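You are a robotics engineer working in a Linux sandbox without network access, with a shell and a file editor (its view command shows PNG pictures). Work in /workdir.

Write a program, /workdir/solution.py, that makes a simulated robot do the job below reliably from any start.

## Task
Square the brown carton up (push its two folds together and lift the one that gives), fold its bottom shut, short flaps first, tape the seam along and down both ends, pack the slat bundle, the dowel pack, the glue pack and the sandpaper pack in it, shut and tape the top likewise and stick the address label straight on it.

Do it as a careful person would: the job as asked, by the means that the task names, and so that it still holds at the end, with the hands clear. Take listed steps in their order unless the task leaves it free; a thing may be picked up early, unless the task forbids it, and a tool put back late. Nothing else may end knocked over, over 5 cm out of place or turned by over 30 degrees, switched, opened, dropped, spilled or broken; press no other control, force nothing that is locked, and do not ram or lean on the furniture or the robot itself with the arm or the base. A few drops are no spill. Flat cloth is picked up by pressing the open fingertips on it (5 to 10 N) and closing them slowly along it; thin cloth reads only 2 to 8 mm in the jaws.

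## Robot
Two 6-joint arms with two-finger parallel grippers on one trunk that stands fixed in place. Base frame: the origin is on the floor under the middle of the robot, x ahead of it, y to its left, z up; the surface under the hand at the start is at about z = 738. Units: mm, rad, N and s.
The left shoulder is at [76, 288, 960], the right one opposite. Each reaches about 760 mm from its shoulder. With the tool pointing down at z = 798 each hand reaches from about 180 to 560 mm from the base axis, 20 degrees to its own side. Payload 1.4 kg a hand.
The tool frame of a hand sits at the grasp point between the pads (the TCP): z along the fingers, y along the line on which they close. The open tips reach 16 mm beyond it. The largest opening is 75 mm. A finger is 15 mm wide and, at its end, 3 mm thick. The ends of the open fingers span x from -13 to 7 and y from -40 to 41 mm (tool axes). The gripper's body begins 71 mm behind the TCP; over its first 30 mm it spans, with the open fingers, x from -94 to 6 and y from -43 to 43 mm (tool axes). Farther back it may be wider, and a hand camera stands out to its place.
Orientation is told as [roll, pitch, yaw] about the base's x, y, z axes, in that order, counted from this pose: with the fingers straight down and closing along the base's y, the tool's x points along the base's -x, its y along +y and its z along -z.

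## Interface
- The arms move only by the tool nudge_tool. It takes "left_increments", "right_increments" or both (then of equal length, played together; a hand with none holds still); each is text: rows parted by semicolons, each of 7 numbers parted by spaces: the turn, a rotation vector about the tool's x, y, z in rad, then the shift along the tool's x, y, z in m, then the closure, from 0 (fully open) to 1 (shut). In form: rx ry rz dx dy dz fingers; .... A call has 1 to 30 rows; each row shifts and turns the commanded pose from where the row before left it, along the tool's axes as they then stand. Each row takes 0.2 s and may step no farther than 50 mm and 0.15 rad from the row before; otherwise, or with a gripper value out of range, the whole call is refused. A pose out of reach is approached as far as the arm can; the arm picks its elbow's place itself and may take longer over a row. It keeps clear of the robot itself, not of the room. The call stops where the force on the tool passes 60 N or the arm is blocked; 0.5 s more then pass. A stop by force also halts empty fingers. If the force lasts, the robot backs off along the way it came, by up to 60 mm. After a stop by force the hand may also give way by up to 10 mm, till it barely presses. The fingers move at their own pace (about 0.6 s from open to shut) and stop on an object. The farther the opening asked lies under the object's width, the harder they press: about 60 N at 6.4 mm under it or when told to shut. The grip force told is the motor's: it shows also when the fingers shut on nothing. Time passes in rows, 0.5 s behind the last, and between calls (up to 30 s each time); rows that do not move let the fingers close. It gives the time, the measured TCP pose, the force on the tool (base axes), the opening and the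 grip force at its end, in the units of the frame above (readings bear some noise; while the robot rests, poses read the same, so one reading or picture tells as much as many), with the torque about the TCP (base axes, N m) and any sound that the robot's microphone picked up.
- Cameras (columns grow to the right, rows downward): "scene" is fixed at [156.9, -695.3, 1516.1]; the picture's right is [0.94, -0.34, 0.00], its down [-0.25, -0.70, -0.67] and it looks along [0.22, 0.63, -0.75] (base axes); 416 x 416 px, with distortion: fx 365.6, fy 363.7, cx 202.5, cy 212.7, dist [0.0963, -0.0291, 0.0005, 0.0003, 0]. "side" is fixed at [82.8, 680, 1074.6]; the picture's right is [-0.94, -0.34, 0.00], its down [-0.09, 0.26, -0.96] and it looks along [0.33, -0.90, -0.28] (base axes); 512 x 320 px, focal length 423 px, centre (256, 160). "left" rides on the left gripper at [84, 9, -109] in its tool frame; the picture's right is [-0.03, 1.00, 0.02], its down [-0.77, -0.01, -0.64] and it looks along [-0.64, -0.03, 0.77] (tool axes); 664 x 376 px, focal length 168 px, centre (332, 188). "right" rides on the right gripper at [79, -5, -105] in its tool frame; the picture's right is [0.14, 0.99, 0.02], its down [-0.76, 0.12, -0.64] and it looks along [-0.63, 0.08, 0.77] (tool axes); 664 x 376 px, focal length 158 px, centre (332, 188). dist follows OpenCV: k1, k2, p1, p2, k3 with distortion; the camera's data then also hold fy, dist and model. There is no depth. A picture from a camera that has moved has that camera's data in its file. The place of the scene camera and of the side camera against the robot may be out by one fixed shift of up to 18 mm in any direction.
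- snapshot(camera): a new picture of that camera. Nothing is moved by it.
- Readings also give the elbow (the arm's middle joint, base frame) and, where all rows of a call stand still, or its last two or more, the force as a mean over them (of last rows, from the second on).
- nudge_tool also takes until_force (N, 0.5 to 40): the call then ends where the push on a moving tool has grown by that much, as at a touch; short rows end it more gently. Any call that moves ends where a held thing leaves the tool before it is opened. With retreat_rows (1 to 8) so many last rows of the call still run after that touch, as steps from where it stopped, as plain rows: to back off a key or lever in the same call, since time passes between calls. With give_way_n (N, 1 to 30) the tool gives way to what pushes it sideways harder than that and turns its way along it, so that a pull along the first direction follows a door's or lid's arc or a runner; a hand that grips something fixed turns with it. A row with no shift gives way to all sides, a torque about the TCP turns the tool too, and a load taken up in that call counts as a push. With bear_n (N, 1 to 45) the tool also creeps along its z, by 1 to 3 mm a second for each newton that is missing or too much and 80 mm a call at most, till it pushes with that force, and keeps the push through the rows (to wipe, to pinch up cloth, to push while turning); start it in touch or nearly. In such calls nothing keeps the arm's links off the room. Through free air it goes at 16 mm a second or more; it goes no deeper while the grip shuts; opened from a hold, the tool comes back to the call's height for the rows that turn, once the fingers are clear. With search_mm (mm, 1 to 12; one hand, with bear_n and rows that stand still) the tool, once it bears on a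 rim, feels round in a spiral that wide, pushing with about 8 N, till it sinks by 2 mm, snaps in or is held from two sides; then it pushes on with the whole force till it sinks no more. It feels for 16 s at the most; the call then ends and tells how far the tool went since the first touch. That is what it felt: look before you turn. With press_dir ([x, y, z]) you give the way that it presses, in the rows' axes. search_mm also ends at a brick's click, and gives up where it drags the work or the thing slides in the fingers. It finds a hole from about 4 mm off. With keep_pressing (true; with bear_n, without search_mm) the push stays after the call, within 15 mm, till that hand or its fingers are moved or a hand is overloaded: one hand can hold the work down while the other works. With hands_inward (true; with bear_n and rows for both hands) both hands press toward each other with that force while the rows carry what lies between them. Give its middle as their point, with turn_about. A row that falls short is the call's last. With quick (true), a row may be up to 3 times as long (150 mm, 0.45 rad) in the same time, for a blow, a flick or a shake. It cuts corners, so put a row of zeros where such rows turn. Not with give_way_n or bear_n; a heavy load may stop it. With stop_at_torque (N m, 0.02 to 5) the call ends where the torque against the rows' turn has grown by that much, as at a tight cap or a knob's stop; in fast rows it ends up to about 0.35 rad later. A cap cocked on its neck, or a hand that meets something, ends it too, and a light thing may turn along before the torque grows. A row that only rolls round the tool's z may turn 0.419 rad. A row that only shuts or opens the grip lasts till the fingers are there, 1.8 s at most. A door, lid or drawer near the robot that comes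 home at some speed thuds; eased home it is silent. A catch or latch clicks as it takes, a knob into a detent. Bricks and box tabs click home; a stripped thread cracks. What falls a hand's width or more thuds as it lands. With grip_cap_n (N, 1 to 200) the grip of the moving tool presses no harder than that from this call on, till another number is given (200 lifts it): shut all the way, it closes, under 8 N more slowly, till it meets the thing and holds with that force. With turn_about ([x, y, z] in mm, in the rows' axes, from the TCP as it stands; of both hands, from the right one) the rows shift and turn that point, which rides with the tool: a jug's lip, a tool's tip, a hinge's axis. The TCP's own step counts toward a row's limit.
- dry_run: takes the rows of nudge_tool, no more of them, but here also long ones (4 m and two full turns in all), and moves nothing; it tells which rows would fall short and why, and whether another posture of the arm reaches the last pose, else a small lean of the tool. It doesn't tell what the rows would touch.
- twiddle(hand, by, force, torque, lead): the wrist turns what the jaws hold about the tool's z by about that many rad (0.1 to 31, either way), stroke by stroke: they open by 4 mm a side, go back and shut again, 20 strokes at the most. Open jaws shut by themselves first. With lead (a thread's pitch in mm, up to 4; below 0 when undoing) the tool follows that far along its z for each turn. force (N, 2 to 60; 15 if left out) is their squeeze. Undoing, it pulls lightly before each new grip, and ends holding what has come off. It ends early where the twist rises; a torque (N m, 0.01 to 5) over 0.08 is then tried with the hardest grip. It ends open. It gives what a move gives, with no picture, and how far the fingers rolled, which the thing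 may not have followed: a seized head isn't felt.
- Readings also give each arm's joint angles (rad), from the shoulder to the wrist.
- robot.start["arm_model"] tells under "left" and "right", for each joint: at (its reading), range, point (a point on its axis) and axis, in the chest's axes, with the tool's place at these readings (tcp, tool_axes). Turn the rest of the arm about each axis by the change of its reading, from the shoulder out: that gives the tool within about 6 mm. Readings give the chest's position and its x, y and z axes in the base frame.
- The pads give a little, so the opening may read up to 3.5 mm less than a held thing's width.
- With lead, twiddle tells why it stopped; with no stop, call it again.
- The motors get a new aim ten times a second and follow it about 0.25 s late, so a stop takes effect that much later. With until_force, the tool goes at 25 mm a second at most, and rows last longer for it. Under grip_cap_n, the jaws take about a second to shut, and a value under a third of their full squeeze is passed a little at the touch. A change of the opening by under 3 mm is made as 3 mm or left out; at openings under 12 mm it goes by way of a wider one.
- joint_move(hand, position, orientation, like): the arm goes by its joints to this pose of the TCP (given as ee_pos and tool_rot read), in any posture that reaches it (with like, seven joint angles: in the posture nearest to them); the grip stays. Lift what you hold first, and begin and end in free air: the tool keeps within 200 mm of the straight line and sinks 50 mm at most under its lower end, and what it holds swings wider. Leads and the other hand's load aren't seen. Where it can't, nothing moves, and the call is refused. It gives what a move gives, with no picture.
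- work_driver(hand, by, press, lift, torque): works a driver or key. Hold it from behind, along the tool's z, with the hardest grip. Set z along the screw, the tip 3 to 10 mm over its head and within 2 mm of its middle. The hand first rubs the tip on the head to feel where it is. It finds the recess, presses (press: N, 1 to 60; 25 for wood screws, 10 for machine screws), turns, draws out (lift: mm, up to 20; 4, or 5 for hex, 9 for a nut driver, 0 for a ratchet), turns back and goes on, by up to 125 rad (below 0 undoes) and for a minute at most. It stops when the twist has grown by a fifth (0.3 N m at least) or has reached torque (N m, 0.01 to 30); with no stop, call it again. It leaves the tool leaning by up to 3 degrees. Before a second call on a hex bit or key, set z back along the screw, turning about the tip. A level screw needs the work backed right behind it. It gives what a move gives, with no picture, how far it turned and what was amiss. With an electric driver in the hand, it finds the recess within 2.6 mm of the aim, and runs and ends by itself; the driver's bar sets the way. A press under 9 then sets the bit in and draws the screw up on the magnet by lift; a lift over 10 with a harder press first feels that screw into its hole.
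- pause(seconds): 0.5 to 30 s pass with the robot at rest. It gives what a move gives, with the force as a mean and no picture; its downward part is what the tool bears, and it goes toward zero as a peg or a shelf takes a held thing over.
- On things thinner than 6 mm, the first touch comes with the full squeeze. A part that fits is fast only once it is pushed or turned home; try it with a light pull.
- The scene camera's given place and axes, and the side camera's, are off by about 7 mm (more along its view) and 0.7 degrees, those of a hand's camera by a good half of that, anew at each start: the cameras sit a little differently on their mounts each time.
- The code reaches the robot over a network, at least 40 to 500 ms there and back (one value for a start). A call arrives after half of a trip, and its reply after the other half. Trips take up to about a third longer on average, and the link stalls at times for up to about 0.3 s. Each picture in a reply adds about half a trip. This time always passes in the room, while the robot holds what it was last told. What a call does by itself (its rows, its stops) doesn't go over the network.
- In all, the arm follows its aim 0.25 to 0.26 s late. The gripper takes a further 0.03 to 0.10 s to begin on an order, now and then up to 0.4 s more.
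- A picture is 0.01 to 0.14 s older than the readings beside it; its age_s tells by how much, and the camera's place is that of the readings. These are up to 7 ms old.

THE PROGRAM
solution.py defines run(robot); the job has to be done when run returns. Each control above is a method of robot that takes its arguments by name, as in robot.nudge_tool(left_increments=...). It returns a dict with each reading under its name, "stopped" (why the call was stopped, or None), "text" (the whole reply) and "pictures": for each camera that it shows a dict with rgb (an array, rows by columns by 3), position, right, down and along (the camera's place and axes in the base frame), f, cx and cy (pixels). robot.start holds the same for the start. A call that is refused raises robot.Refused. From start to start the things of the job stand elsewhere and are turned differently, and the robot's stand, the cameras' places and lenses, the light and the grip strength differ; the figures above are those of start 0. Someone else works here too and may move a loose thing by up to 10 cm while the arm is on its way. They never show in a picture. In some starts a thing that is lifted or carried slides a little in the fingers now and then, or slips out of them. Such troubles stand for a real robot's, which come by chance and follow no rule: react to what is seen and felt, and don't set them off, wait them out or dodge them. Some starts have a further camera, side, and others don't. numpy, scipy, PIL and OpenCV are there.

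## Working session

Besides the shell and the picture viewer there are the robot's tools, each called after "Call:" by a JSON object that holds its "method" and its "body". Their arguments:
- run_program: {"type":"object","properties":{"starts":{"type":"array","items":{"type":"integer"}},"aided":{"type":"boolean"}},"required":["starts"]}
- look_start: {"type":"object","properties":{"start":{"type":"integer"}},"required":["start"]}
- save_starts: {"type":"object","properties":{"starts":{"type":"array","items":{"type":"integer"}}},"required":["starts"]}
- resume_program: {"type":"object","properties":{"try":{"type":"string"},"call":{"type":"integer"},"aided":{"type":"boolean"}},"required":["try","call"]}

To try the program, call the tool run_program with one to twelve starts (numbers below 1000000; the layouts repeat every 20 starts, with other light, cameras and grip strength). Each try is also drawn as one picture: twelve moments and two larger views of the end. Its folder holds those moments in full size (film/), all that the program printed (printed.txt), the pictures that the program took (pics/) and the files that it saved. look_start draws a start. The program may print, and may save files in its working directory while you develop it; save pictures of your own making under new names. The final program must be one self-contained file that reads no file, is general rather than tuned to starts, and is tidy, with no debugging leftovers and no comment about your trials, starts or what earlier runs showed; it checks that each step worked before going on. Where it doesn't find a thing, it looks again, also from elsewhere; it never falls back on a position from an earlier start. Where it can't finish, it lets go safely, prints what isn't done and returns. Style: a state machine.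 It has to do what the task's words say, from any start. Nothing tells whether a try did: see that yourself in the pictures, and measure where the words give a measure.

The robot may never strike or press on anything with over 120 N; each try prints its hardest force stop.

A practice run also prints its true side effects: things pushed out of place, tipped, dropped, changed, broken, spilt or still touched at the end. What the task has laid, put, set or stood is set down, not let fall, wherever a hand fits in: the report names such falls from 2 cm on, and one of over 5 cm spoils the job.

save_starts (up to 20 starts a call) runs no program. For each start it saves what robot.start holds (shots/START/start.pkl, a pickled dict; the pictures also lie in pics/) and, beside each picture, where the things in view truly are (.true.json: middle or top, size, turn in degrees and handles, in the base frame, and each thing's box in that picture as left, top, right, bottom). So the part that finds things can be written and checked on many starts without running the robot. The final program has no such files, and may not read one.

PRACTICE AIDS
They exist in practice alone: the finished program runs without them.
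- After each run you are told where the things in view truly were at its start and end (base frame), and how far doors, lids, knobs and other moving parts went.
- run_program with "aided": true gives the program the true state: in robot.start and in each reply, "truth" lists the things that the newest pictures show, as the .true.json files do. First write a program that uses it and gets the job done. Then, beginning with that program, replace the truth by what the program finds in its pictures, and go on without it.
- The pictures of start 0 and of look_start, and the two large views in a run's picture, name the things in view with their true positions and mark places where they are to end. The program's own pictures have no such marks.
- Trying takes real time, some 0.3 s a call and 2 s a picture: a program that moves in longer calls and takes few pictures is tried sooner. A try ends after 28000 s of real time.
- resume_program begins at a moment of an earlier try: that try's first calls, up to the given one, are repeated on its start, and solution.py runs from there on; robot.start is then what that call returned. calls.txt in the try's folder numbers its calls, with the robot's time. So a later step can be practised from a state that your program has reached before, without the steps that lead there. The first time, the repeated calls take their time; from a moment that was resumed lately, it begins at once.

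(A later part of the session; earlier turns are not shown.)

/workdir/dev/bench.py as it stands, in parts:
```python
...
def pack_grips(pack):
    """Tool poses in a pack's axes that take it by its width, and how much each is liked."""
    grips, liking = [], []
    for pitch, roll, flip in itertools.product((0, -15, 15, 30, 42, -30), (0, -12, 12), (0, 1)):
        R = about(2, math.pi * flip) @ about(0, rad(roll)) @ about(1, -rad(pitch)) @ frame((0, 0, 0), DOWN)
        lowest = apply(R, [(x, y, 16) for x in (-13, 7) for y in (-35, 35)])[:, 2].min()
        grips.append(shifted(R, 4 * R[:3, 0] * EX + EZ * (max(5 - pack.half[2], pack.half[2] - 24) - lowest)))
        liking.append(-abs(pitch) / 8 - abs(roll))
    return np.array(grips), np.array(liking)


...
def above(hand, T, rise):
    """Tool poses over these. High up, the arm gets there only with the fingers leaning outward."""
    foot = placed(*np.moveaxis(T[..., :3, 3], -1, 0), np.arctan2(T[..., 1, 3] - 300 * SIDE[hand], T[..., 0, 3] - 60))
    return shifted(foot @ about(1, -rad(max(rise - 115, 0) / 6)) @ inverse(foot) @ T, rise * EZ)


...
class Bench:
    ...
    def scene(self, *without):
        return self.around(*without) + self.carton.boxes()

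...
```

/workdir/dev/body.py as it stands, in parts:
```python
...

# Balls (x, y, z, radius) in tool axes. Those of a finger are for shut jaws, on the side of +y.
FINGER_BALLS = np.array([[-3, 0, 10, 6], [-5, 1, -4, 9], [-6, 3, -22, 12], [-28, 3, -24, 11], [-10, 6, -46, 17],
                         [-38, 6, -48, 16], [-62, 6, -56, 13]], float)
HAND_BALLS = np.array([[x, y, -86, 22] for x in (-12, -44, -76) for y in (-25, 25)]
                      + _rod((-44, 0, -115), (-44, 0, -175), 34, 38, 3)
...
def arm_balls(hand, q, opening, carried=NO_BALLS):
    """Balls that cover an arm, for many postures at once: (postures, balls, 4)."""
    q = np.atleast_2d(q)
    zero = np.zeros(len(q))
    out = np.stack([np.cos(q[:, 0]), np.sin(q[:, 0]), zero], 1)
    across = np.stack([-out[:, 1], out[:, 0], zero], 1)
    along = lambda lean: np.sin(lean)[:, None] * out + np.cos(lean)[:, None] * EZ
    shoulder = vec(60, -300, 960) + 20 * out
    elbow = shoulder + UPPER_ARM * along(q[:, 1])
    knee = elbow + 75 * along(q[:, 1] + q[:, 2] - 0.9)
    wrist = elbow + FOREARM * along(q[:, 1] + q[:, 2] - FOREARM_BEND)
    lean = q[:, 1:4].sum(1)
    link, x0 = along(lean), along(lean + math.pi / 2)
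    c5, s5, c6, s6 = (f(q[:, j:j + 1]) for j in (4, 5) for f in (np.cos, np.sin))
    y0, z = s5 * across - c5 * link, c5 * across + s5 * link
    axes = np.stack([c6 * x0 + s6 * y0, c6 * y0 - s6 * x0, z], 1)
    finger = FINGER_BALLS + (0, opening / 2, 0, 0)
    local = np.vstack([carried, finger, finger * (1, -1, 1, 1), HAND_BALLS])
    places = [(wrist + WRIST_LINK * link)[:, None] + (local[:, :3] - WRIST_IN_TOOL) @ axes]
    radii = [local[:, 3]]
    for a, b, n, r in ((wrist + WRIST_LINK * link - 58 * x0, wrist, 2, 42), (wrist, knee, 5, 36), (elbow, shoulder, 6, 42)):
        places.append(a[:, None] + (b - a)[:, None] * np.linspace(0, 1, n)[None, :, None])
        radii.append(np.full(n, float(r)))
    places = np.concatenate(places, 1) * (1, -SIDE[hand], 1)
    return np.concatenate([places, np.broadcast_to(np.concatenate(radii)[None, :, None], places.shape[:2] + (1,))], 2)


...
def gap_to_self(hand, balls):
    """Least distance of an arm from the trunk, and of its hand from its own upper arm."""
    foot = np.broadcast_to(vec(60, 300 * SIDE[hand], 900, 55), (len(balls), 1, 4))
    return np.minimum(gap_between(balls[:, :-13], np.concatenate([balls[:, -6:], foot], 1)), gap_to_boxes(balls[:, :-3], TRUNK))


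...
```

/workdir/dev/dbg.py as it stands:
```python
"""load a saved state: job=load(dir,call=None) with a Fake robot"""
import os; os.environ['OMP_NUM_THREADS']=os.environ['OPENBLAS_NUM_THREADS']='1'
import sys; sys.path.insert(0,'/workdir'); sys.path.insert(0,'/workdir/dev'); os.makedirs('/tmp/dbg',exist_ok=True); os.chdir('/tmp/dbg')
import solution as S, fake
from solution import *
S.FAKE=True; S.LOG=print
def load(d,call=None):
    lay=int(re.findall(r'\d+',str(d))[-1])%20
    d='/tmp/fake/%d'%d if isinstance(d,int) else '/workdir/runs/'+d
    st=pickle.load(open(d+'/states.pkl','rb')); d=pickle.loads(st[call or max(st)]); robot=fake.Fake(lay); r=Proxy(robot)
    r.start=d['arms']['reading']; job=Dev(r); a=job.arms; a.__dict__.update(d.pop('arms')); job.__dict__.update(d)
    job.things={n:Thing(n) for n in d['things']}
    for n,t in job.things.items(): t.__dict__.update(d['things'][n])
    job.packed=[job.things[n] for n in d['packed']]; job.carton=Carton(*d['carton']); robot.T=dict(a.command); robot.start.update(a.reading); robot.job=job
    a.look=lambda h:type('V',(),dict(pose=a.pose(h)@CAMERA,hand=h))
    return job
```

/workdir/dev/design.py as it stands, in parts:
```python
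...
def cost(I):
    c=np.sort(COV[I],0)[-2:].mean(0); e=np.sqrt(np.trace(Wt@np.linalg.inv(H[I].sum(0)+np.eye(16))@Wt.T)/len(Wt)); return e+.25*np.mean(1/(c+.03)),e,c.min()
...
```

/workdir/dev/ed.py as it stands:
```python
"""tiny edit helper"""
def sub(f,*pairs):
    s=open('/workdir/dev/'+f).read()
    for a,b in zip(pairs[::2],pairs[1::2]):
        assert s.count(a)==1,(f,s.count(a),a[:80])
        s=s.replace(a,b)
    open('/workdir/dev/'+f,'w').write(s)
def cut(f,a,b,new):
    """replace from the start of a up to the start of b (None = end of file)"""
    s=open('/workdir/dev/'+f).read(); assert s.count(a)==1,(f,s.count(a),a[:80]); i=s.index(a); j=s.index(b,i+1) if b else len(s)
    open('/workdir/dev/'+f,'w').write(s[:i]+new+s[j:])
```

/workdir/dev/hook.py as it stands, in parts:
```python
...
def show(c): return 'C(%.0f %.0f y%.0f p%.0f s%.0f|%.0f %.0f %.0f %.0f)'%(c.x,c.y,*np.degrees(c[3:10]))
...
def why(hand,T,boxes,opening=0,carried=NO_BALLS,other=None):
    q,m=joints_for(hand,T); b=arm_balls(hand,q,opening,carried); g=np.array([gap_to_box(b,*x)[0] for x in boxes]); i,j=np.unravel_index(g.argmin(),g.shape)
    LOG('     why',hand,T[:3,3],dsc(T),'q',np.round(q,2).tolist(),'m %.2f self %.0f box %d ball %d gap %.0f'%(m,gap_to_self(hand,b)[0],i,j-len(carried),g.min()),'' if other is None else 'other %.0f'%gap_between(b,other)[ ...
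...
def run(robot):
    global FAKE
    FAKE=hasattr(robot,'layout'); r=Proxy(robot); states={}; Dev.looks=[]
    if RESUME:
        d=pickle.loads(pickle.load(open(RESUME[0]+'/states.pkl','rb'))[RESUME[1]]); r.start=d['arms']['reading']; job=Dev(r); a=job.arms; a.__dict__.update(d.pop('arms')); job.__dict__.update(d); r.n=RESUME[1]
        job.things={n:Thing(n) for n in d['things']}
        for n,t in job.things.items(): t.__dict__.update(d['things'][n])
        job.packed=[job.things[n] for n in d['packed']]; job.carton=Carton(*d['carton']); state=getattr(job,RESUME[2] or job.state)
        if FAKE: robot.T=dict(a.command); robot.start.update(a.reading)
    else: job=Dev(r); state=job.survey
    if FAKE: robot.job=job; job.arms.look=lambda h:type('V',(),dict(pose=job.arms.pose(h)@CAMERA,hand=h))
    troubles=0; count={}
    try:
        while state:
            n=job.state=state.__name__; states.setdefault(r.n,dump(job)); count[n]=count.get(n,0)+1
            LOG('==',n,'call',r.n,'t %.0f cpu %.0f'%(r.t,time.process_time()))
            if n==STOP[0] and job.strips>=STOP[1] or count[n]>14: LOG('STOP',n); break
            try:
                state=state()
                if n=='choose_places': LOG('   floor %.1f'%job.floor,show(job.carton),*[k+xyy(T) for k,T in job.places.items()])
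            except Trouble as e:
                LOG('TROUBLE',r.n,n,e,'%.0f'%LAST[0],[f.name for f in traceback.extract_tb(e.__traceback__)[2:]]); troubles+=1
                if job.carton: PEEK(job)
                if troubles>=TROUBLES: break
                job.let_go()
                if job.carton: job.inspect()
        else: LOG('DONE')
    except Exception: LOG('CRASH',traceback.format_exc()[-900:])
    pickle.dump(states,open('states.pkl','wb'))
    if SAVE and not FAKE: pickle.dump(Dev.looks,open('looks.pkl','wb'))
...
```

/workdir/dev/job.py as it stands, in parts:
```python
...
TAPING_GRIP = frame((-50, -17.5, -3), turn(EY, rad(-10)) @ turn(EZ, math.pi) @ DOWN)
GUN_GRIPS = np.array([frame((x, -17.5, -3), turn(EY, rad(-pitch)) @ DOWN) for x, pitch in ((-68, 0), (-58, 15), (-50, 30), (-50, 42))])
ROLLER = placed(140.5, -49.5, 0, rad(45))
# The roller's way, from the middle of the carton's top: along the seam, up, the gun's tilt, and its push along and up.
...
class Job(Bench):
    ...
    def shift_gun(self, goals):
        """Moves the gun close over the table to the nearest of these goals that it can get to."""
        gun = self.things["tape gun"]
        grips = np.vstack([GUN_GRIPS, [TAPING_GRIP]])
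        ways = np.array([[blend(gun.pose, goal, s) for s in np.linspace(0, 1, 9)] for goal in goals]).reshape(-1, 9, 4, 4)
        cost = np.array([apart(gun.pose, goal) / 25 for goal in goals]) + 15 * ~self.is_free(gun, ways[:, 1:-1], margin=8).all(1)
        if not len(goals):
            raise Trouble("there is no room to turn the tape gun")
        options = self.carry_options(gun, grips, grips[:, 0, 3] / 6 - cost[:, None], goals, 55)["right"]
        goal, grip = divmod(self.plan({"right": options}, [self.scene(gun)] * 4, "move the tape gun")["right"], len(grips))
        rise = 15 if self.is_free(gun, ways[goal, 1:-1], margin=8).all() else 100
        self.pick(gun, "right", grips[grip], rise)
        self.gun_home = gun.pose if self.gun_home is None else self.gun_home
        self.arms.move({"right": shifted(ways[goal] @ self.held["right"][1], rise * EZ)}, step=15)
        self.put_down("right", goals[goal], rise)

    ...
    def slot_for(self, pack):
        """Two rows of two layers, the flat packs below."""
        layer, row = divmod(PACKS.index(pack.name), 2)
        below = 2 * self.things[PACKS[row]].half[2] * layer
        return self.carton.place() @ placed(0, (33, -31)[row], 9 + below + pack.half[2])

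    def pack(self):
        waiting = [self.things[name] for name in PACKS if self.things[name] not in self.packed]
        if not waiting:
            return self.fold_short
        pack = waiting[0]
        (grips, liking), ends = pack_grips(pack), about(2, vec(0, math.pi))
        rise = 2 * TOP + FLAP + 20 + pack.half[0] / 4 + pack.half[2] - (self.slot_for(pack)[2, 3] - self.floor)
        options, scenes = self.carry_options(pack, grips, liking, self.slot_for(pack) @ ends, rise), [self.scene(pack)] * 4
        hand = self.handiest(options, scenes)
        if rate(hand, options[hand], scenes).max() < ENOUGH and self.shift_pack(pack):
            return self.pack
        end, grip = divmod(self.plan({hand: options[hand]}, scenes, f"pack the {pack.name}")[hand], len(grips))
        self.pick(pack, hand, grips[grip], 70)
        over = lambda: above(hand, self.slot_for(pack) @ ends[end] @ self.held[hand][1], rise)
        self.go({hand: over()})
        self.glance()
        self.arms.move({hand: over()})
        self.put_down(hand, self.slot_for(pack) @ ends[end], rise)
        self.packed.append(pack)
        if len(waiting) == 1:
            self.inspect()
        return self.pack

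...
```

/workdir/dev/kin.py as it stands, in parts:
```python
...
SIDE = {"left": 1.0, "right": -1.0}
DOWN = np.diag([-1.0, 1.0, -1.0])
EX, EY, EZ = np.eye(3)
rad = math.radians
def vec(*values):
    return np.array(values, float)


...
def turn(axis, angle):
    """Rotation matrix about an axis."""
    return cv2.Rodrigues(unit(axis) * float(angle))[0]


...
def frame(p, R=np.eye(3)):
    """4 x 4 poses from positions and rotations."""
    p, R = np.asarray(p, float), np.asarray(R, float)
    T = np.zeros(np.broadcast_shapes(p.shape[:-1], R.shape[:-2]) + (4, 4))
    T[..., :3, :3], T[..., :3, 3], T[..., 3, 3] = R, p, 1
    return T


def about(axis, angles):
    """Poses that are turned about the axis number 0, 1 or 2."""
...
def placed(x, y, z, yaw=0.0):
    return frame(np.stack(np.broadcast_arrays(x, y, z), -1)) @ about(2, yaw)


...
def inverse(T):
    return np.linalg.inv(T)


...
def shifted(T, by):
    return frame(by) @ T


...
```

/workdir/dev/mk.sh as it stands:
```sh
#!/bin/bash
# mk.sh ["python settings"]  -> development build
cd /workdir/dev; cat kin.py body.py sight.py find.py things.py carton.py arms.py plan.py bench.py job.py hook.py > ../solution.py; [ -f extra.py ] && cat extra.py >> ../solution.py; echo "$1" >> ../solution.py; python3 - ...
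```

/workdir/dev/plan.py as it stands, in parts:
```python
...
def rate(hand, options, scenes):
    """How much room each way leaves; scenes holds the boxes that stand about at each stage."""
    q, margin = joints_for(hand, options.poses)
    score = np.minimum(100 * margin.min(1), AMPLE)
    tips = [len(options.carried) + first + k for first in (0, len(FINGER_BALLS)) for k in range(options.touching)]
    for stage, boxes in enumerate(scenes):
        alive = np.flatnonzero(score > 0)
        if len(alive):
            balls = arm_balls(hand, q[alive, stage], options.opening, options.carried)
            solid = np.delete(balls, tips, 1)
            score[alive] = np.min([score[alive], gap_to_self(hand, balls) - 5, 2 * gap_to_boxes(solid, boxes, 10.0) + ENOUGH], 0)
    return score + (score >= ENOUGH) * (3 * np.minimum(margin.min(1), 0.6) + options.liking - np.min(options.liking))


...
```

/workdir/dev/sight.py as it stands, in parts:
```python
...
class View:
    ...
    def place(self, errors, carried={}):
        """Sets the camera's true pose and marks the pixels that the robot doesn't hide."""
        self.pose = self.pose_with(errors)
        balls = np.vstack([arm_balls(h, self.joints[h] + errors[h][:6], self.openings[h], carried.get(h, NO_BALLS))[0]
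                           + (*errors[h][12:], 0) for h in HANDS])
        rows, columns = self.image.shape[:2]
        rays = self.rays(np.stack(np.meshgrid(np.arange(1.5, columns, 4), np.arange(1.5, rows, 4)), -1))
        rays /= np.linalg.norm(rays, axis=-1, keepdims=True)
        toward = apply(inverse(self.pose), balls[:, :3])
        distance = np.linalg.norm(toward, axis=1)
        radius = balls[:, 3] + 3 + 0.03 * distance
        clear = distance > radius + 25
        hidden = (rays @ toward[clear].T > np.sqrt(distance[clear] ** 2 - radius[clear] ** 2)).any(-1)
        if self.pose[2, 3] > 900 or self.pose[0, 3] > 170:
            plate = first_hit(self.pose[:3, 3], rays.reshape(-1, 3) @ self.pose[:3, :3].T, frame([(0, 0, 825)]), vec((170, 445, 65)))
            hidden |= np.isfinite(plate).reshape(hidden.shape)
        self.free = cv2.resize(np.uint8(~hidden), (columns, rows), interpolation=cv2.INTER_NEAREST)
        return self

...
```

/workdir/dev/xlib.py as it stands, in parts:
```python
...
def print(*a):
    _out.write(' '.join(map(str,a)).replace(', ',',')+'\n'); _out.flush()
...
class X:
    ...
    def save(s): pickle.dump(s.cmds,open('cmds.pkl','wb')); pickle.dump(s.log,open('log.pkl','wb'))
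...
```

View /workdir/pics/z.png

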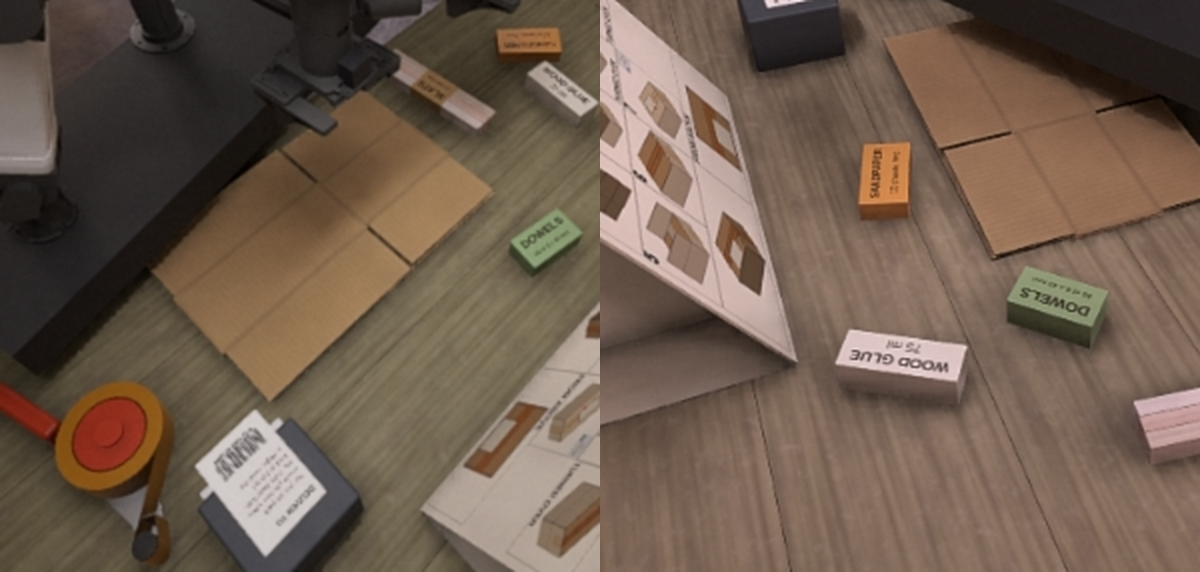

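```bash
cd /workdir/dev; python3 - <<'E'
from ed import *
sub('plan.py','gap_to_self(hand, balls) - 5,','gap_to_self(hand, balls) / 2 + 6,')
cut('job.py','GUN_GRIPS =','ROLLER =','''GUN_GRIPS = np.array([frame((x, -17.5, -3), turn(EX, rad(roll)) @ turn(EY, rad(-pitch)) @ DOWN)
                      for x, pitch in ((-85, -15), (-68, 0), (-58, 15), (-50, 30), (-50, 42)) for roll in (0, -18, 18)])
''')
sub('job.py','grips[:, 0, 3] / 6 - cost[:, None]','grips[:, 0, 3] / 6 - 40 * np.abs(grips[:, 1, 2]) - cost[:, None]',
'''        (grips, liking), ends = pack_grips(pack), about(2, vec(0, math.pi))
''','''        grips, liking = pack_grips(pack)
        ends = np.array([placed(0, 0, abs(tilt) / 3) @ about(0, rad(tilt)) @ about(2, end) for tilt in range(-16, 17, 4) for end in (0, math.pi)])
        liking = liking - 25 * np.abs(ends[:, 1:2, 2])
''')
sub('bench.py','''    foot = placed(*np.moveaxis(T[..., :3, 3], -1, 0), np.arctan2(T[..., 1, 3] - 300 * SIDE[hand], T[..., 0, 3] - 60))
    return shifted(foot @ about(1, -rad(max(rise - 115, 0) / 6)) @ inverse(foot) @ T, rise * EZ)''',
'''    foot = placed(*np.moveaxis(T[..., :3, 3], -1, 0), np.arctan2(T[..., 1, 3] - 300 * SIDE[hand], T[..., 0, 3] - 60))
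    along_jaws = rise * EZ - min(rise, 115) * T[..., 2:3, 1] * T[..., :3, 1]
    return shifted(foot @ about(1, -rad(max(rise - 115, 0) / 6)) @ inverse(foot) @ T, along_jaws)''')
sub('hook.py','count[n]>14','count[n]>12')
E
./mk.sh ""; time timeout 550 python3 fake.py| sort -n; grep -v '^==' /tmp/fake/0/out.txt | grep -v roll | cut -c1-140 | tail -n +21 | head -24
```

```text
0 == pack call 434 t 0 cpu 13 lim 0 STOP pack
1 == pack call 425 t 0 cpu 14 lim 0 STOP pack
2 == pack call 430 t 0 cpu 14 lim 0 STOP pack
3 == pack call 428 t 0 cpu 14 lim 1 STOP pack
4 == pack call 434 t 0 cpu 14 lim 0 STOP pack
5 == pack call 417 t 0 cpu 13 lim 0 STOP pack
6 == pack call 440 t 0 cpu 15 lim 0 STOP pack
7 == pack call 432 t 0 cpu 15 lim 0 STOP pack
8 == pack call 442 t 0 cpu 13 lim 0 STOP pack
9 == pack call 437 t 0 cpu 19 lim 0 STOP pack
10 == pack call 429 t 0 cpu 10 lim 0 STOP pack
11 == pack call 434 t 0 cpu 12 lim 0 STOP pack
12 == pack call 429 t 0 cpu 11 lim 0 STOP pack
13 == pack call 428 t 0 cpu 14 lim 0 STOP pack
14 == pack call 409 t 0 cpu 10 lim 0 STOP pack
15 == pack call 286 t 0 cpu 8 lim 0 TROUBLE 286 pack there is no room to pack the slat bundle -0 ['plan', 'plan']
16 == pack call 417 t 0 cpu 15 lim 0 STOP pack
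17 == stick_label call 546 t 0 cpu 17 lim 0 DONE
18 == pack call 432 t 0 cpu 12 lim 0 STOP pack
19 == pack call 430 t 0 cpu 12 lim 0 STOP pack
   313 plan pack the slat bundle 43 r az0 tilt0 cam[-10 0 0]
   324 plan move the sandpaper pack 43 l az-60 tilt15 cam[-5 8 -3]
   334 plan move the sandpaper pack 43 l az-60 tilt15 cam[-5 8 -3]
   344 plan move the sandpaper pack 43 l az-60 tilt15 cam[-5 8 -3]
   354 plan move the sandpaper pack 43 l az-60 tilt15 cam[-5 8 -3]
   364 plan move the sandpaper pack 43 l az-60 tilt15 cam[-5 8 -3]
   374 plan move the sandpaper pack 43 l az-60 tilt15 cam[-5 8 -3]
   384 plan move the sandpaper pack 43 l az-60 tilt15 cam[-5 8 -3]
   394 plan move the sandpaper pack 43 l az-60 tilt15 cam[-5 8 -3]
   404 plan move the sandpaper pack 43 l az-60 tilt15 cam[-5 8 -3]
   414 plan move the sandpaper pack 43 l az-60 tilt15 cam[-5 8 -3]
   424 plan move the sandpaper pack 43 l az-60 tilt15 cam[-5 8 -3]
STOP pack
real	2m19.820s
user	4m15.270s
sys	0m10.243s
```

```bash
cd /workdir/dev; python3 - <<'E'
from ed import *
cut('body.py','# Balls (x, y, z, radius)','HAND_BALLS =','''# Balls (x, y, z, radius) in tool axes.
FINGER_BALLS = np.array([[-3, 0, 10, 6], [-5, 0, -4, 9], [-6, 0, -22, 12], [-28, 0, -24, 11], [-10, 0, -46, 17],
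                         [-38, 0, -48, 16], [-62, 0, -56, 13]], float)
''')
sub('body.py','for y in (-25, 25)]','for y in (-22, 22)]','    finger = FINGER_BALLS + (0, opening / 2, 0, 0)\n','    finger = FINGER_BALLS + np.maximum(opening / 2 + 7 - FINGER_BALLS[:, 3:], 0) * (0, 1, 0, 0)\n')
sub('sight.py','self.openings[h], carried.get','self.openings[h] + 16, carried.get')
E
./mk.sh ""; time timeout 550 python3 fake.py| sort -n; grep -v '^==' /tmp/fake/0/out.txt | grep -v roll | cut -c1-140 | tail -n +21 | head -24
```

```text
0 == pack call 434 t 0 cpu 12 lim 0 STOP pack
1 == pack call 425 t 0 cpu 13 lim 0 STOP pack
2 == pack call 430 t 0 cpu 13 lim 0 STOP pack
3 == pack call 428 t 0 cpu 13 lim 1 STOP pack
4 == pack call 434 t 0 cpu 14 lim 0 STOP pack
5 == pack call 417 t 0 cpu 12 lim 0 STOP pack
6 == pack call 442 t 0 cpu 14 lim 0 STOP pack
7 == pack call 432 t 0 cpu 14 lim 0 STOP pack
8 == pack call 443 t 0 cpu 12 lim 0 STOP pack
9 == pack call 435 t 0 cpu 17 lim 0 STOP pack
10 == pack call 417 t 0 cpu 11 lim 0 STOP pack
11 == pack call 435 t 0 cpu 13 lim 0 STOP pack
12 == pack call 429 t 0 cpu 12 lim 0 STOP pack
13 == pack call 427 t 0 cpu 15 lim 0 STOP pack
14 == pack call 409 t 0 cpu 11 lim 0 STOP pack
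15 == stick_label call 524 t 0 cpu 17 lim 0 DONE
16 == pack call 417 t 0 cpu 15 lim 0 STOP pack
17 == stick_label call 547 t 0 cpu 17 lim 0 DONE
18 == pack call 432 t 0 cpu 12 lim 0 STOP pack
19 == pack call 431 t 0 cpu 16 lim 0 STOP pack
   313 plan pack the slat bundle 43 r az0 tilt0 cam[-10 0 0]
   324 plan move the sandpaper pack 43 l az-60 tilt15 cam[-5 8 -3]
   334 plan move the sandpaper pack 43 l az-60 tilt15 cam[-5 8 -3]
   344 plan move the sandpaper pack 43 l az-60 tilt15 cam[-5 8 -3]
   354 plan move the sandpaper pack 43 l az-60 tilt15 cam[-5 8 -3]
   364 plan move the sandpaper pack 43 l az-60 tilt15 cam[-5 8 -3]
   374 plan move the sandpaper pack 43 l az-60 tilt15 cam[-5 8 -3]
   384 plan move the sandpaper pack 43 l az-60 tilt15 cam[-5 8 -3]
   394 plan move the sandpaper pack 43 l az-60 tilt15 cam[-5 8 -3]
   404 plan move the sandpaper pack 43 l az-60 tilt15 cam[-5 8 -3]
   414 plan move the sandpaper pack 43 l az-60 tilt15 cam[-5 8 -3]
   424 plan move the sandpaper pack 43 l az-60 tilt15 cam[-5 8 -3]
STOP pack
real	2m25.464s
user	4m24.229s
sys	0m11.068s
```

```bash
cd /workdir/dev; cat > /tmp/a.py <<'E'
import sys; sys.path.insert(0,'/workdir/dev')
from dbg import *
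j=load(0); p=j.things['sandpaper pack']; g=pack_grips(p)[0]; sc=j.scene(p); print(len(sc),show(j.carton))
for h in ['left']:
  for k in (0,6,12):
    for up in (0,115,195): why(h,above(h,j.slot_for(p)@g[k],up),sc,63)
E
python3 /tmp/a.py; cd /workdir; python3 -c "
from PIL import Image
a=[Image.open(f'shots/{i}/pics/000_side.png').resize((1024,640),Image.LANCZOS) for i in (0,)]
a[0].save('pics/z.png')"
```

```text
23 C(370 0 y-65 p0 s0|0 0 0 0)
     why left [340 -9 764] az0 tilt0 cam[-4 9 0] q [0.86, 0.94, 1.33, 0.88, 1.57, -0.27] m 0.66 self 80 box 13 ball 27 gap -15 
     why left [340 -9 879] az0 tilt0 cam[-4 9 0] q [0.86, 0.8, 1.11, 1.23, 1.57, -0.27] m 0.30 self 80 box 22 ball 0 gap 16 
     why left [340 -9 959] az-48 tilt13 cam[-4 9 -2] q [0.87, 0.52, 1.23, 1.15, 1.58, -0.27] m 0.38 self 80 box 22 ball 0 gap 27 
     why left [340 -10 767] az115 tilt15 cam[-4 9 3] q [0.89, 1.26, 0.75, 1.38, 1.63, -0.24] m 0.16 self 80 box 13 ball 27 gap -30 
     why left [340 -10 882] az115 tilt15 cam[-4 9 3] q [0.89, 1.29, 0.24, 1.86, 1.63, -0.24] m -0.33 self 33 box 22 ball 0 gap 15 
     why left [340 -10 962] az55 tilt4 cam[-4 9 0] q [0.89, 0.88, 0.64, 1.64, 1.65, -0.24] m -0.11 self 63 box 22 ball 0 gap 29 
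     why left [340 -10 766] az-65 tilt15 cam[-4 9 -3] q [0.83, 0.72, 1.72, 0.45, 1.49, -0.29] m 1.09 self 80 box 19 ball 26 gap -19 
     why left [340 -10 881] az-65 tilt15 cam[-4 9 -3] q [0.83, 0.53, 1.53, 0.83, 1.49, -0.29] m 0.71 self 80 box 22 ball 1 gap 15 
     why left [340 -10 961] az-57 tilt28 cam[-4 8 -5] q [0.83, 0.27, 1.62, 0.77, 1.49, -0.29] m 0.77 self 80 box 22 ball 0 gap 29 
```

View /workdir/pics/z.png

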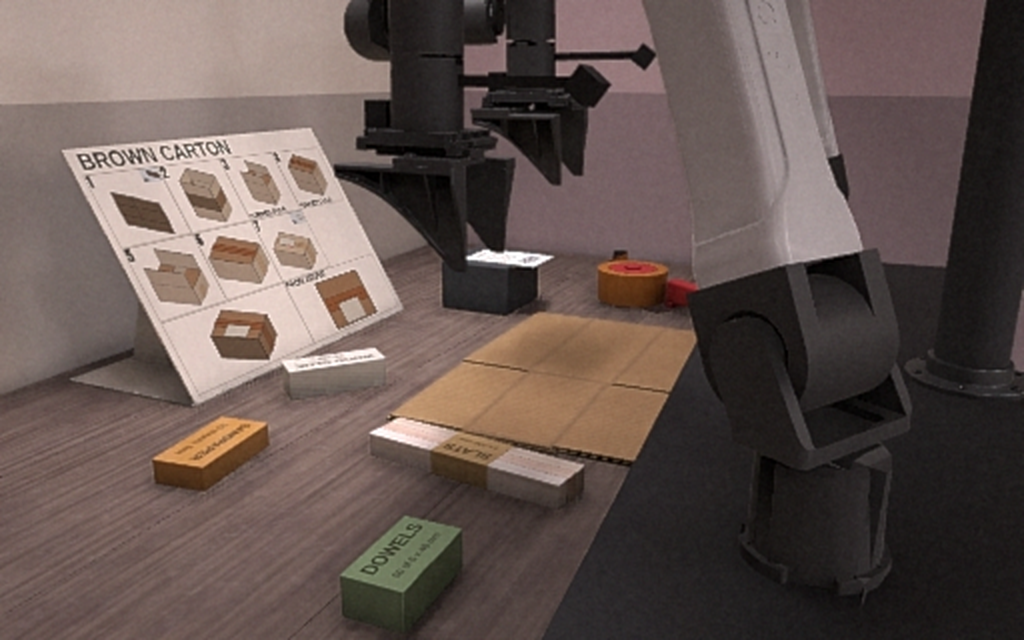

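```bash
cd /workdir/dev; python3 - <<'E'
from ed import *
sub('body.py','link - 58 * x0, wrist, 2, 42)','link - 46 * x0, wrist, 2, 36)')
sub('bench.py','4 * R[:3, 0] * EX + EZ','-2 * R[:3, 0] * EX + EZ')
sub('job.py','''placed(0, 0, abs(tilt) / 3) @ about(0, rad(tilt)) @ about(2, end) for tilt in range(-16, 17, 4) for end in (0, math.pi)])''',
'''placed(along, 0, abs(tilt) / 3) @ about(0, rad(tilt)) @ about(2, end)
                         for along in (0, -6, 6) for tilt in range(-12, 13, 4) for end in (0, math.pi)])''')
E
./mk.sh ""; time timeout 550 python3 fake.py 0 2 12 14| sort -n; grep -v '^==' /tmp/fake/0/out.txt | grep -v roll | cut -c1-140 | tail -n +21 | head -16
```

```text
0 == stick_label call 546 t 0 cpu 17 lim 0 DONE
2 == stick_label call 535 t 0 cpu 17 lim 0 DONE
12 == stick_label call 536 t 0 cpu 16 lim 0 DONE
14 == pack call 326 t 0 cpu 10 lim 0 TROUBLE 326 pack there is no room to pack the dowel pack -0 ['plan', 'plan']
   314 plan pack the slat bundle 44 r az0 tilt0 cam[-10 0 0]
   326 plan pack the sandpaper pack 34 l az0 tilt0 cam[5 -9 0]
   339 plan pack the glue pack 47 r az0 tilt0 cam[-0 -10 0]
   351 plan pack the dowel pack 48 l az0 tilt0 cam[-10 0 0]
   364 plan fold the flaps 27 l az-115 tilt50 cam[-0 -7 7] r az77 tilt30 cam[-10 -0 -1]
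   376 plan fold the flaps 27 l az-26 tilt30 cam[-5 8 -4] r az95 tilt40 cam[-10 -1 -0]
   387 plan fold the flaps 27 l az-26 tilt30 cam[-5 8 -4] r az95 tilt40 cam[-4 -7 -6]
   396 plan crease a long flap 24 l az-65 tilt45 cam[-3 6 -7] r az113 tilt49 cam[-6 4 7]
   412 plan crease a long flap 14 l az-65 tilt60 cam[-2 5 -9]
   424 plan fold the flaps 27 l az-98 tilt50 cam[-10 -0 2] r az14 tilt60 cam[-0 -9 -4]
   438 plan tape the seam 18 l az-65 tilt36 cam[-3 7 -6] r az25 tilt80 cam[-2 -1 -10]
   471 plan slide it 27 l az-26 tilt30 cam[-5 8 -4] r az72 tilt20 cam[-0 -9 -3]
   485 plan slide it 27 l az-82 tilt50 cam[-9 -3 2] r az72 tilt20 cam[-0 -9 -3]
   498 plan tape the seam 18 l az-65 tilt36 cam[-3 7 -6] r az25 tilt80 cam[-2 -1 -10]
   533 plan move the tape gun 43 r az0 tilt0 cam[-10 -0 0]
DONE
real	0m33.273s
user	0m58.298s
sys	0m2.416s
```

```bash
cd /workdir/dev; ./mk.sh "STOP=('ready_gun',0); TROUBLES=3"
```

```text
(no output)
```

Call:
{"method": "run_program", "body": {"starts": [0,1,2,4], "aided": true}}

```text
start 0: the program ran to its end; ended at 42 s after 14 calls; force stops 0; side effects: none; picture: runs/050_start0/film.png
truly, at the start (base frame, mm): brown carton middle [326.0, -129.0, 740.0], turned -94.0 degrees; slat bundle middle [342.0, 55.0, 750.0], turned -11.0 degrees; brown carton inside top [281.0, -125.0, 827.0], turned -94.0 degrees; dowel pack middle [316.0, 240.0, 754.0], turned -93.0 degrees; glue pack middle [571.0, -87.0, 755.0], turned 47.0 degrees; sandpaper pack middle [569.0, 123.0, 750.0], turned 93.0 degrees; address label middle [509.0, -488.0, 814.0], turned -94.0 degrees; brown carton back wall middle [313.0, -298.0, 750.0], turned to 178.0 degrees (shut 90.0, open 0.0); brown carton back top flap middle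 [407.0, -305.0, 750.0], turned to 0.0 degrees (shut 90.0, open 0.0); brown carton right wall middle [310.0, -333.0, 743.0], turned to 2.0 degrees (shut 90.0, open 0.0); brown carton right top flap middle [400.0, -340.0, 743.0], turned to -0.0 degrees (shut 90.0, open 0.0); brown carton back bottom flap middle [219.0, -291.0, 750.0], turned to 0.0 degrees (shut 90.0, open 0.0); brown carton left wall middle [328.0, -94.0, 747.0], turned to 2.0 degrees (shut 90.0, open 0.0); brown carton right bottom flap middle [221.0, -326.0, 743.0], turned to -0.0 degrees (shut 90.0, open 0.0); brown carton front top flap middle [419.0, -136.0, 740.0], turned to 0.0 degrees (shut 90.0, open 0.0); brown carton left bottom flap middle [239.0, -87.0, 747.0], turned to 0.0 degrees (shut 90.0, open 0.0)
truly, at the end (base frame, mm): brown carton middle [326.0, -129.0, 740.0], turned -94.0 degrees; slat bundle middle [342.0, 55.0, 750.0], turned -11.0 degrees; brown carton inside top [281.0, -125.0, 827.0], turned -94.0 degrees; dowel pack middle [316.0, 240.0, 754.0], turned -93.0 degrees; glue pack middle [571.0, -87.0, 755.0], turned 47.0 degrees; sandpaper pack middle [569.0, 123.0, 750.0], turned 93.0 degrees; address label middle [509.0, -488.0, 814.0], turned -94.0 degrees; brown carton back bottom flap middle [219.0, -291.0, 750.0], turned to 0.0 degrees (shut 90.0, open 0.0); brown carton right bottom flap middle [221.0, -326.0, 743.0], turned to -0.0 degrees (shut 90.0, open 0.0); brown carton back wall middle [313.0, -298.0, 750.0], turned to 178.0 degrees (shut 90.0, open 0.0); brown carton right wall middle [310.0, -333.0, 743.0], turned to 2.0 degrees (shut 90.0, open 0.0); brown carton front bottom flap middle [232.0, -122.0, 740.0], turned to 0.0 degrees (shut 90.0, open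 0.0); brown carton left bottom flap middle [239.0, -87.0, 747.0], turned to 0.0 degrees (shut 90.0, open 0.0); brown carton left wall middle [328.0, -94.0, 747.0], turned to 2.0 degrees (shut 90.0, open 0.0); brown carton back top flap middle [407.0, -305.0, 750.0], turned to 0.0 degrees (shut 90.0, open 0.0); brown carton right top flap middle [400.0, -340.0, 743.0], turned to -0.0 degrees (shut 90.0, open 0.0)
truly, parts that move: brown carton back wall turns from 90 (shut) to 0 (open) degrees: 178 at the start, 178 to 178 on the way, 178 at the end; brown carton back top flap turns from 90 (shut) to 0 (open) degrees: 0 at the start, 0 to 0 on the way, 0 at the end; brown carton right wall turns from 90 (shut) to 0 (open) degrees: 2 at the start, 2 to 2 on the way, 2 at the end; brown carton right top flap turns from 90 (shut) to 0 (open) degrees: -0 at the start, -0 to -0 on the way, -0 at the end; brown carton back bottom flap turns from 90 (shut) to 0 (open) degrees: 0 at the start, 0 to 0 on the way, 0 at the end; brown carton left wall turns from 90 (shut) to 0 (open) degrees: 2 at the start, 2 to 2 on the way, 2 at the end; brown carton right bottom flap turns from 90 (shut) to 0 (open) degrees: -0 at the start, -0 to -0 on the way, -0 at the end; brown carton front top flap turns from 90 (shut) to 0 (open) degrees: 0 at the start, 0 to 0 on the way, 0 at the end

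start 1: the program ran to its end; ended at 42 s after 14 calls; force stops 0; side effects: none; picture: runs/050_start1/film.png
truly, at the start (base frame, mm): brown carton middle [365.0, 106.0, 750.0], turned -54.0 degrees; slat bundle middle [406.0, 437.0, 760.0], turned -125.0 degrees; brown carton inside top [329.0, 80.0, 836.0], turned -54.0 degrees; dowel pack middle [254.0, 376.0, 764.0], turned 35.0 degrees; glue pack middle [581.0, 242.0, 765.0], turned -59.0 degrees; sandpaper pack middle [598.0, 100.0, 760.0], turned 136.0 degrees; address label middle [758.0, -226.0, 823.0], turned -83.0 degrees; brown carton front bottom flap middle [289.0, 51.0, 750.0], turned to 0.0 degrees (shut 90.0, open 0.0); brown carton back bottom flap middle [390.0, -86.0, 760.0], turned to 0.0 degrees (shut 90.0, open 0.0); brown carton left bottom flap middle [272.0, 81.0, 757.0], turned to 0.0 degrees (shut 90.0, open 0.0); brown carton right bottom flap middle [413.0, -112.0, 753.0], turned to -0.0 degrees (shut 90.0, open 0.0); brown carton left top flap middle [417.0, 188.0, 757.0], turned to 0.0 degrees (shut 90.0, open 0.0); brown carton left wall middle [344.0, 135.0, 757.0], turned to 2.0 degrees (shut 90.0, open 0.0); brown carton back wall middle [465.0, -31.0, 760.0], turned to 178.0 degrees (shut 90.0, open 0.0); brown carton front top flap middle [441.0, 162.0, 750.0], turned to 0.0 degrees (shut 90.0, open 0.0); brown carton right wall middle [486.0, -59.0, 753.0], turned to 2.0 degrees (shut 90.0, open 0.0)
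truly, at the end (base frame, mm): brown carton middle [365.0, 106.0, 750.0], turned -54.0 degrees; slat bundle middle [406.0, 437.0, 760.0], turned -125.0 degrees; brown carton inside top [329.0, 80.0, 836.0], turned -54.0 degrees; dowel pack middle [254.0, 376.0, 764.0], turned 35.0 degrees; glue pack middle [581.0, 242.0, 765.0], turned -59.0 degrees; sandpaper pack middle [598.0, 100.0, 760.0], turned 136.0 degrees; address label middle [758.0, -226.0, 823.0], turned -83.0 degrees; brown carton left wall middle [344.0, 135.0, 757.0], turned to 2.0 degrees (shut 90.0, open 0.0); brown carton left bottom flap middle [272.0, 81.0, 757.0], turned to 0.0 degrees (shut 90.0, open 0.0); brown carton front bottom flap middle [289.0, 51.0, 750.0], turned to 0.0 degrees (shut 90.0, open 0.0); brown carton left top flap middle [417.0, 188.0, 757.0], turned to 0.0 degrees (shut 90.0, open 0.0); brown carton back bottom flap middle [390.0, -86.0, 760.0], turned to 0.0 degrees (shut 90.0, open 0.0); brown carton front top flap middle [441.0, 162.0, 750.0], turned to 0.0 degrees (shut 90.0, open 0.0); brown carton right bottom flap middle [413.0, -112.0, 753.0], turned to -0.0 degrees (shut 90.0, open 0.0); brown carton back wall middle [465.0, -31.0, 760.0], turned to 178.0 degrees (shut 90.0, open 0.0); brown carton right wall middle [486.0, -59.0, 753.0], turned to 2.0 degrees (shut 90.0, open 0.0)
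truly, parts that move: brown carton front bottom flap turns from 90 (shut) to 0 (open) degrees: 0 at the start, 0 to 0 on the way, 0 at the end; brown carton back bottom flap turns from 90 (shut) to 0 (open) degrees: 0 at the start, 0 to 0 on the way, 0 at the end; brown carton left bottom flap turns from 90 (shut) to 0 (open) degrees: 0 at the start, 0 to 0 on the way, 0 at the end; brown carton right bottom flap turns from 90 (shut) to 0 (open) degrees: -0 at the start, -0 to -0 on the way, -0 at the end; brown carton left top flap turns from 90 (shut) to 0 (open) degrees: 0 at the start, 0 to 0 on the way, 0 at the end; brown carton left wall turns from 90 (shut) to 0 (open) degrees: 2 at the start, 2 to 2 on the way, 2 at the end; brown carton back wall turns from 90 (shut) to 0 (open) degrees: 178 at the start, 178 to 178 on the way, 178 at the end; brown carton front top flap turns from 90 (shut) to 0 (open) degrees: 0 at the start, 0 to 0 on the way, 0 at the end

start 2: the program ran to its end; ended at 44 s after 14 calls; force stops 0; side effects: none; picture: runs/050_start2/film.png
truly, at the start (base frame, mm): brown carton middle [310.0, -5.0, 750.0], turned -101.0 degrees; slat bundle middle [300.0, 189.0, 760.0], turned 173.0 degrees; brown carton inside top [267.0, 4.0, 837.0], turned -101.0 degrees; dowel pack middle [563.0, 44.0, 764.0], turned 70.0 degrees; glue pack middle [467.0, 284.0, 765.0], turned -17.0 degrees; sandpaper pack middle [375.0, 353.0, 760.0], turned -146.0 degrees; address label middle [450.0, -384.0, 824.0], turned -101.0 degrees; brown carton left wall middle [317.0, 29.0, 757.0], turned to 2.0 degrees (shut 90.0, open 0.0); brown carton front bottom flap middle [218.0, 13.0, 750.0], turned to 0.0 degrees (shut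 90.0, open 0.0); brown carton back wall middle [278.0, -172.0, 760.0], turned to 178.0 degrees (shut 90.0, open 0.0); brown carton left bottom flap middle [229.0, 47.0, 757.0], turned to 0.0 degrees (shut 90.0, open 0.0); brown carton back bottom flap middle [185.0, -154.0, 760.0], turned to 0.0 degrees (shut 90.0, open 0.0); brown carton front top flap middle [402.0, -23.0, 750.0], turned to 0.0 degrees (shut 90.0, open 0.0); brown carton left top flap middle [405.0, 12.0, 757.0], turned to 0.0 degrees (shut 90.0, open 0.0); brown carton back top flap middle [370.0, -190.0, 760.0], turned to 0.0 degrees (shut 90.0, open 0.0); red tape gun middle [244.0, -445.0, 777.0], turned 3.0 degrees
truly, at the end (base frame, mm): brown carton middle [310.0, -5.0, 750.0], turned -101.0 degrees; slat bundle middle [300.0, 189.0, 760.0], turned 173.0 degrees; brown carton inside top [267.0, 4.0, 837.0], turned -101.0 degrees; dowel pack middle [563.0, 44.0, 764.0], turned 70.0 degrees; glue pack middle [467.0, 284.0, 765.0], turned -17.0 degrees; sandpaper pack middle [375.0, 353.0, 760.0], turned -146.0 degrees; address label middle [450.0, -384.0, 824.0], turned -101.0 degrees; brown carton back bottom flap middle [185.0, -154.0, 760.0], turned to 0.0 degrees (shut 90.0, open 0.0); brown carton back wall middle [278.0, -172.0, 760.0], turned to 178.0 degrees (shut 90.0, open 0.0); brown carton back top flap middle [370.0, -190.0, 760.0], turned to 0.0 degrees (shut 90.0, open 0.0); red tape gun middle [244.0, -445.0, 777.0], turned 3.0 degrees; brown carton left bottom flap middle [229.0, 47.0, 757.0], turned to 0.0 degrees (shut 90.0, open 0.0); brown carton front bottom flap middle [218.0, 13.0, 750.0], turned to 0.0 degrees (shut 90.0, open 0.0); brown carton left wall middle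 [317.0, 29.0, 757.0], turned to 2.0 degrees (shut 90.0, open 0.0); label feeder middle [475.0, -389.0, 786.0], turned -101.0 degrees; brown carton left top flap middle [405.0, 12.0, 757.0], turned to 0.0 degrees (shut 90.0, open 0.0)
truly, parts that move: brown carton left wall turns from 90 (shut) to 0 (open) degrees: 2 at the start, 2 to 2 on the way, 2 at the end; brown carton front bottom flap turns from 90 (shut) to 0 (open) degrees: 0 at the start, 0 to 0 on the way, 0 at the end; brown carton back wall turns from 90 (shut) to 0 (open) degrees: 178 at the start, 178 to 178 on the way, 178 at the end; brown carton left bottom flap turns from 90 (shut) to 0 (open) degrees: 0 at the start, 0 to 0 on the way, 0 at the end; brown carton back bottom flap turns from 90 (shut) to 0 (open) degrees: 0 at the start, 0 to 0 on the way, 0 at the end; brown carton front top flap turns from 90 (shut) to 0 (open) degrees: 0 at the start, 0 to 0 on the way, 0 at the end; brown carton left top flap turns from 90 (shut) to 0 (open) degrees: 0 at the start, 0 to 0 on the way, 0 at the end; brown carton back top flap turns from 90 (shut) to 0 (open) degrees: 0 at the start, 0 to 0 on the way, 0 at the end

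start 4: the program ran to its end; ended at 42 s after 14 calls; force stops 0; side effects: none; picture: runs/050_start4/film.png
truly, at the start (base frame, mm): brown carton middle [367.0, -70.0, 739.0], turned -79.0 degrees; slat bundle middle [436.0, 150.0, 749.0], turned -8.0 degrees; brown carton inside top [323.0, -79.0, 826.0], turned -79.0 degrees; dowel pack middle [448.0, 250.0, 754.0], turned 157.0 degrees; glue pack middle [655.0, 96.0, 756.0], turned -94.0 degrees; sandpaper pack middle [361.0, 300.0, 750.0], turned -104.0 degrees; address label middle [582.0, -407.0, 813.0], turned -95.0 degrees; brown carton front bottom flap middle [275.0, -89.0, 739.0], turned to 0.0 degrees (shut 90.0, open 0.0); brown carton left bottom flap middle [272.0, -53.0, 746.0], turned to 0.0 degrees (shut 90.0, open 0.0); brown carton left wall middle [360.0, -36.0, 746.0], turned to 2.0 degrees (shut 90.0, open 0.0); brown carton back bottom flap middle [308.0, -255.0, 749.0], turned to 0.0 degrees (shut 90.0, open 0.0); brown carton back wall middle [400.0, -237.0, 749.0], turned to 178.0 degrees (shut 90.0, open 0.0); brown carton left top flap middle [448.0, -18.0, 746.0], turned to 0.0 degrees (shut 90.0, open 0.0); brown carton front top flap middle [459.0, -52.0, 739.0], turned to 0.0 degrees (shut 90.0, open 0.0); brown carton back top flap middle [492.0, -219.0, 749.0], turned to 0.0 degrees (shut 90.0, open 0.0); brown carton right top flap middle [495.0, -254.0, 742.0], turned to -0.0 degrees (shut 90.0, open 0.0)
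truly, at the end (base frame, mm): brown carton middle [367.0, -70.0, 739.0], turned -79.0 degrees; slat bundle middle [436.0, 150.0, 749.0], turned -8.0 degrees; brown carton inside top [323.0, -79.0, 826.0], turned -79.0 degrees; dowel pack middle [448.0, 250.0, 754.0], turned 157.0 degrees; glue pack middle [655.0, 96.0, 756.0], turned -94.0 degrees; sandpaper pack middle [361.0, 300.0, 750.0], turned -104.0 degrees; address label middle [582.0, -407.0, 813.0], turned -95.0 degrees; brown carton back bottom flap middle [308.0, -255.0, 749.0], turned to 0.0 degrees (shut 90.0, open 0.0); brown carton front bottom flap middle [275.0, -89.0, 739.0], turned to 0.0 degrees (shut 90.0, open 0.0); brown carton left bottom flap middle [272.0, -53.0, 746.0], turned to 0.0 degrees (shut 90.0, open 0.0); brown carton back wall middle [400.0, -237.0, 749.0], turned to 178.0 degrees (shut 90.0, open 0.0); brown carton left wall middle [360.0, -36.0, 746.0], turned to 2.0 degrees (shut 90.0, open 0.0); brown carton back top flap middle [492.0, -219.0, 749.0], turned to 0.0 degrees (shut 90.0, open 0.0); red tape gun middle [326.0, -524.0, 767.0], turned 47.0 degrees; brown carton right top flap middle [495.0, -254.0, 742.0], turned to -0.0 degrees (shut 90.0, open 0.0); brown carton front top flap middle [459.0, -52.0, 739.0], turned to 0.0 degrees (shut 90.0, open 0.0)
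truly, parts that move: brown carton front bottom flap turns from 90 (shut) to 0 (open) degrees: 0 at the start, 0 to 0 on the way, 0 at the end; brown carton left bottom flap turns from 90 (shut) to 0 (open) degrees: 0 at the start, 0 to 0 on the way, 0 at the end; brown carton left wall turns from 90 (shut) to 0 (open) degrees: 2 at the start, 2 to 2 on the way, 2 at the end; brown carton back bottom flap turns from 90 (shut) to 0 (open) degrees: 0 at the start, 0 to 0 on the way, 0 at the end; brown carton back wall turns from 90 (shut) to 0 (open) degrees: 178 at the start, 178 to 178 on the way, 178 at the end; brown carton left top flap turns from 90 (shut) to 0 (open) degrees: 0 at the start, 0 to 0 on the way, 0 at the end; brown carton front top flap turns from 90 (shut) to 0 (open) degrees: 0 at the start, 0 to 0 on the way, 0 at the end; brown carton back top flap turns from 90 (shut) to 0 (open) degrees: 0 at the start, 0 to 0 on the way, 0 at the end
```

```bash
cd /workdir; tail -n 12 runs/050_start0/out.txt
```

```text
== survey call 0 t 0 cpu 0
CRASH Traceback (most recent call last):
  File "solution.py", line 1914, in run
    state=state()
  File "solution.py", line 1290, in survey
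    self.take_stock(self.views)
    ~~~~~~~~~~~~~~~^^^^^^^^^^^^
  File "solution.py", line 1870, in take_stock
    s.table,th=pickle.load(open('/workdir/dev/found.pkl','rb'))[s.arms.robot.r.layout]; s.floor=s.table[2,3]+50
               ~~~~~~~~~~~~~~~~~~~~~~~~~~~~~~~~~~~~~~~~~~~~~~~~^^^^^^^^^^^^^^^^^^^^^^^
TypeError: list indices must be integers or slices, not function
```

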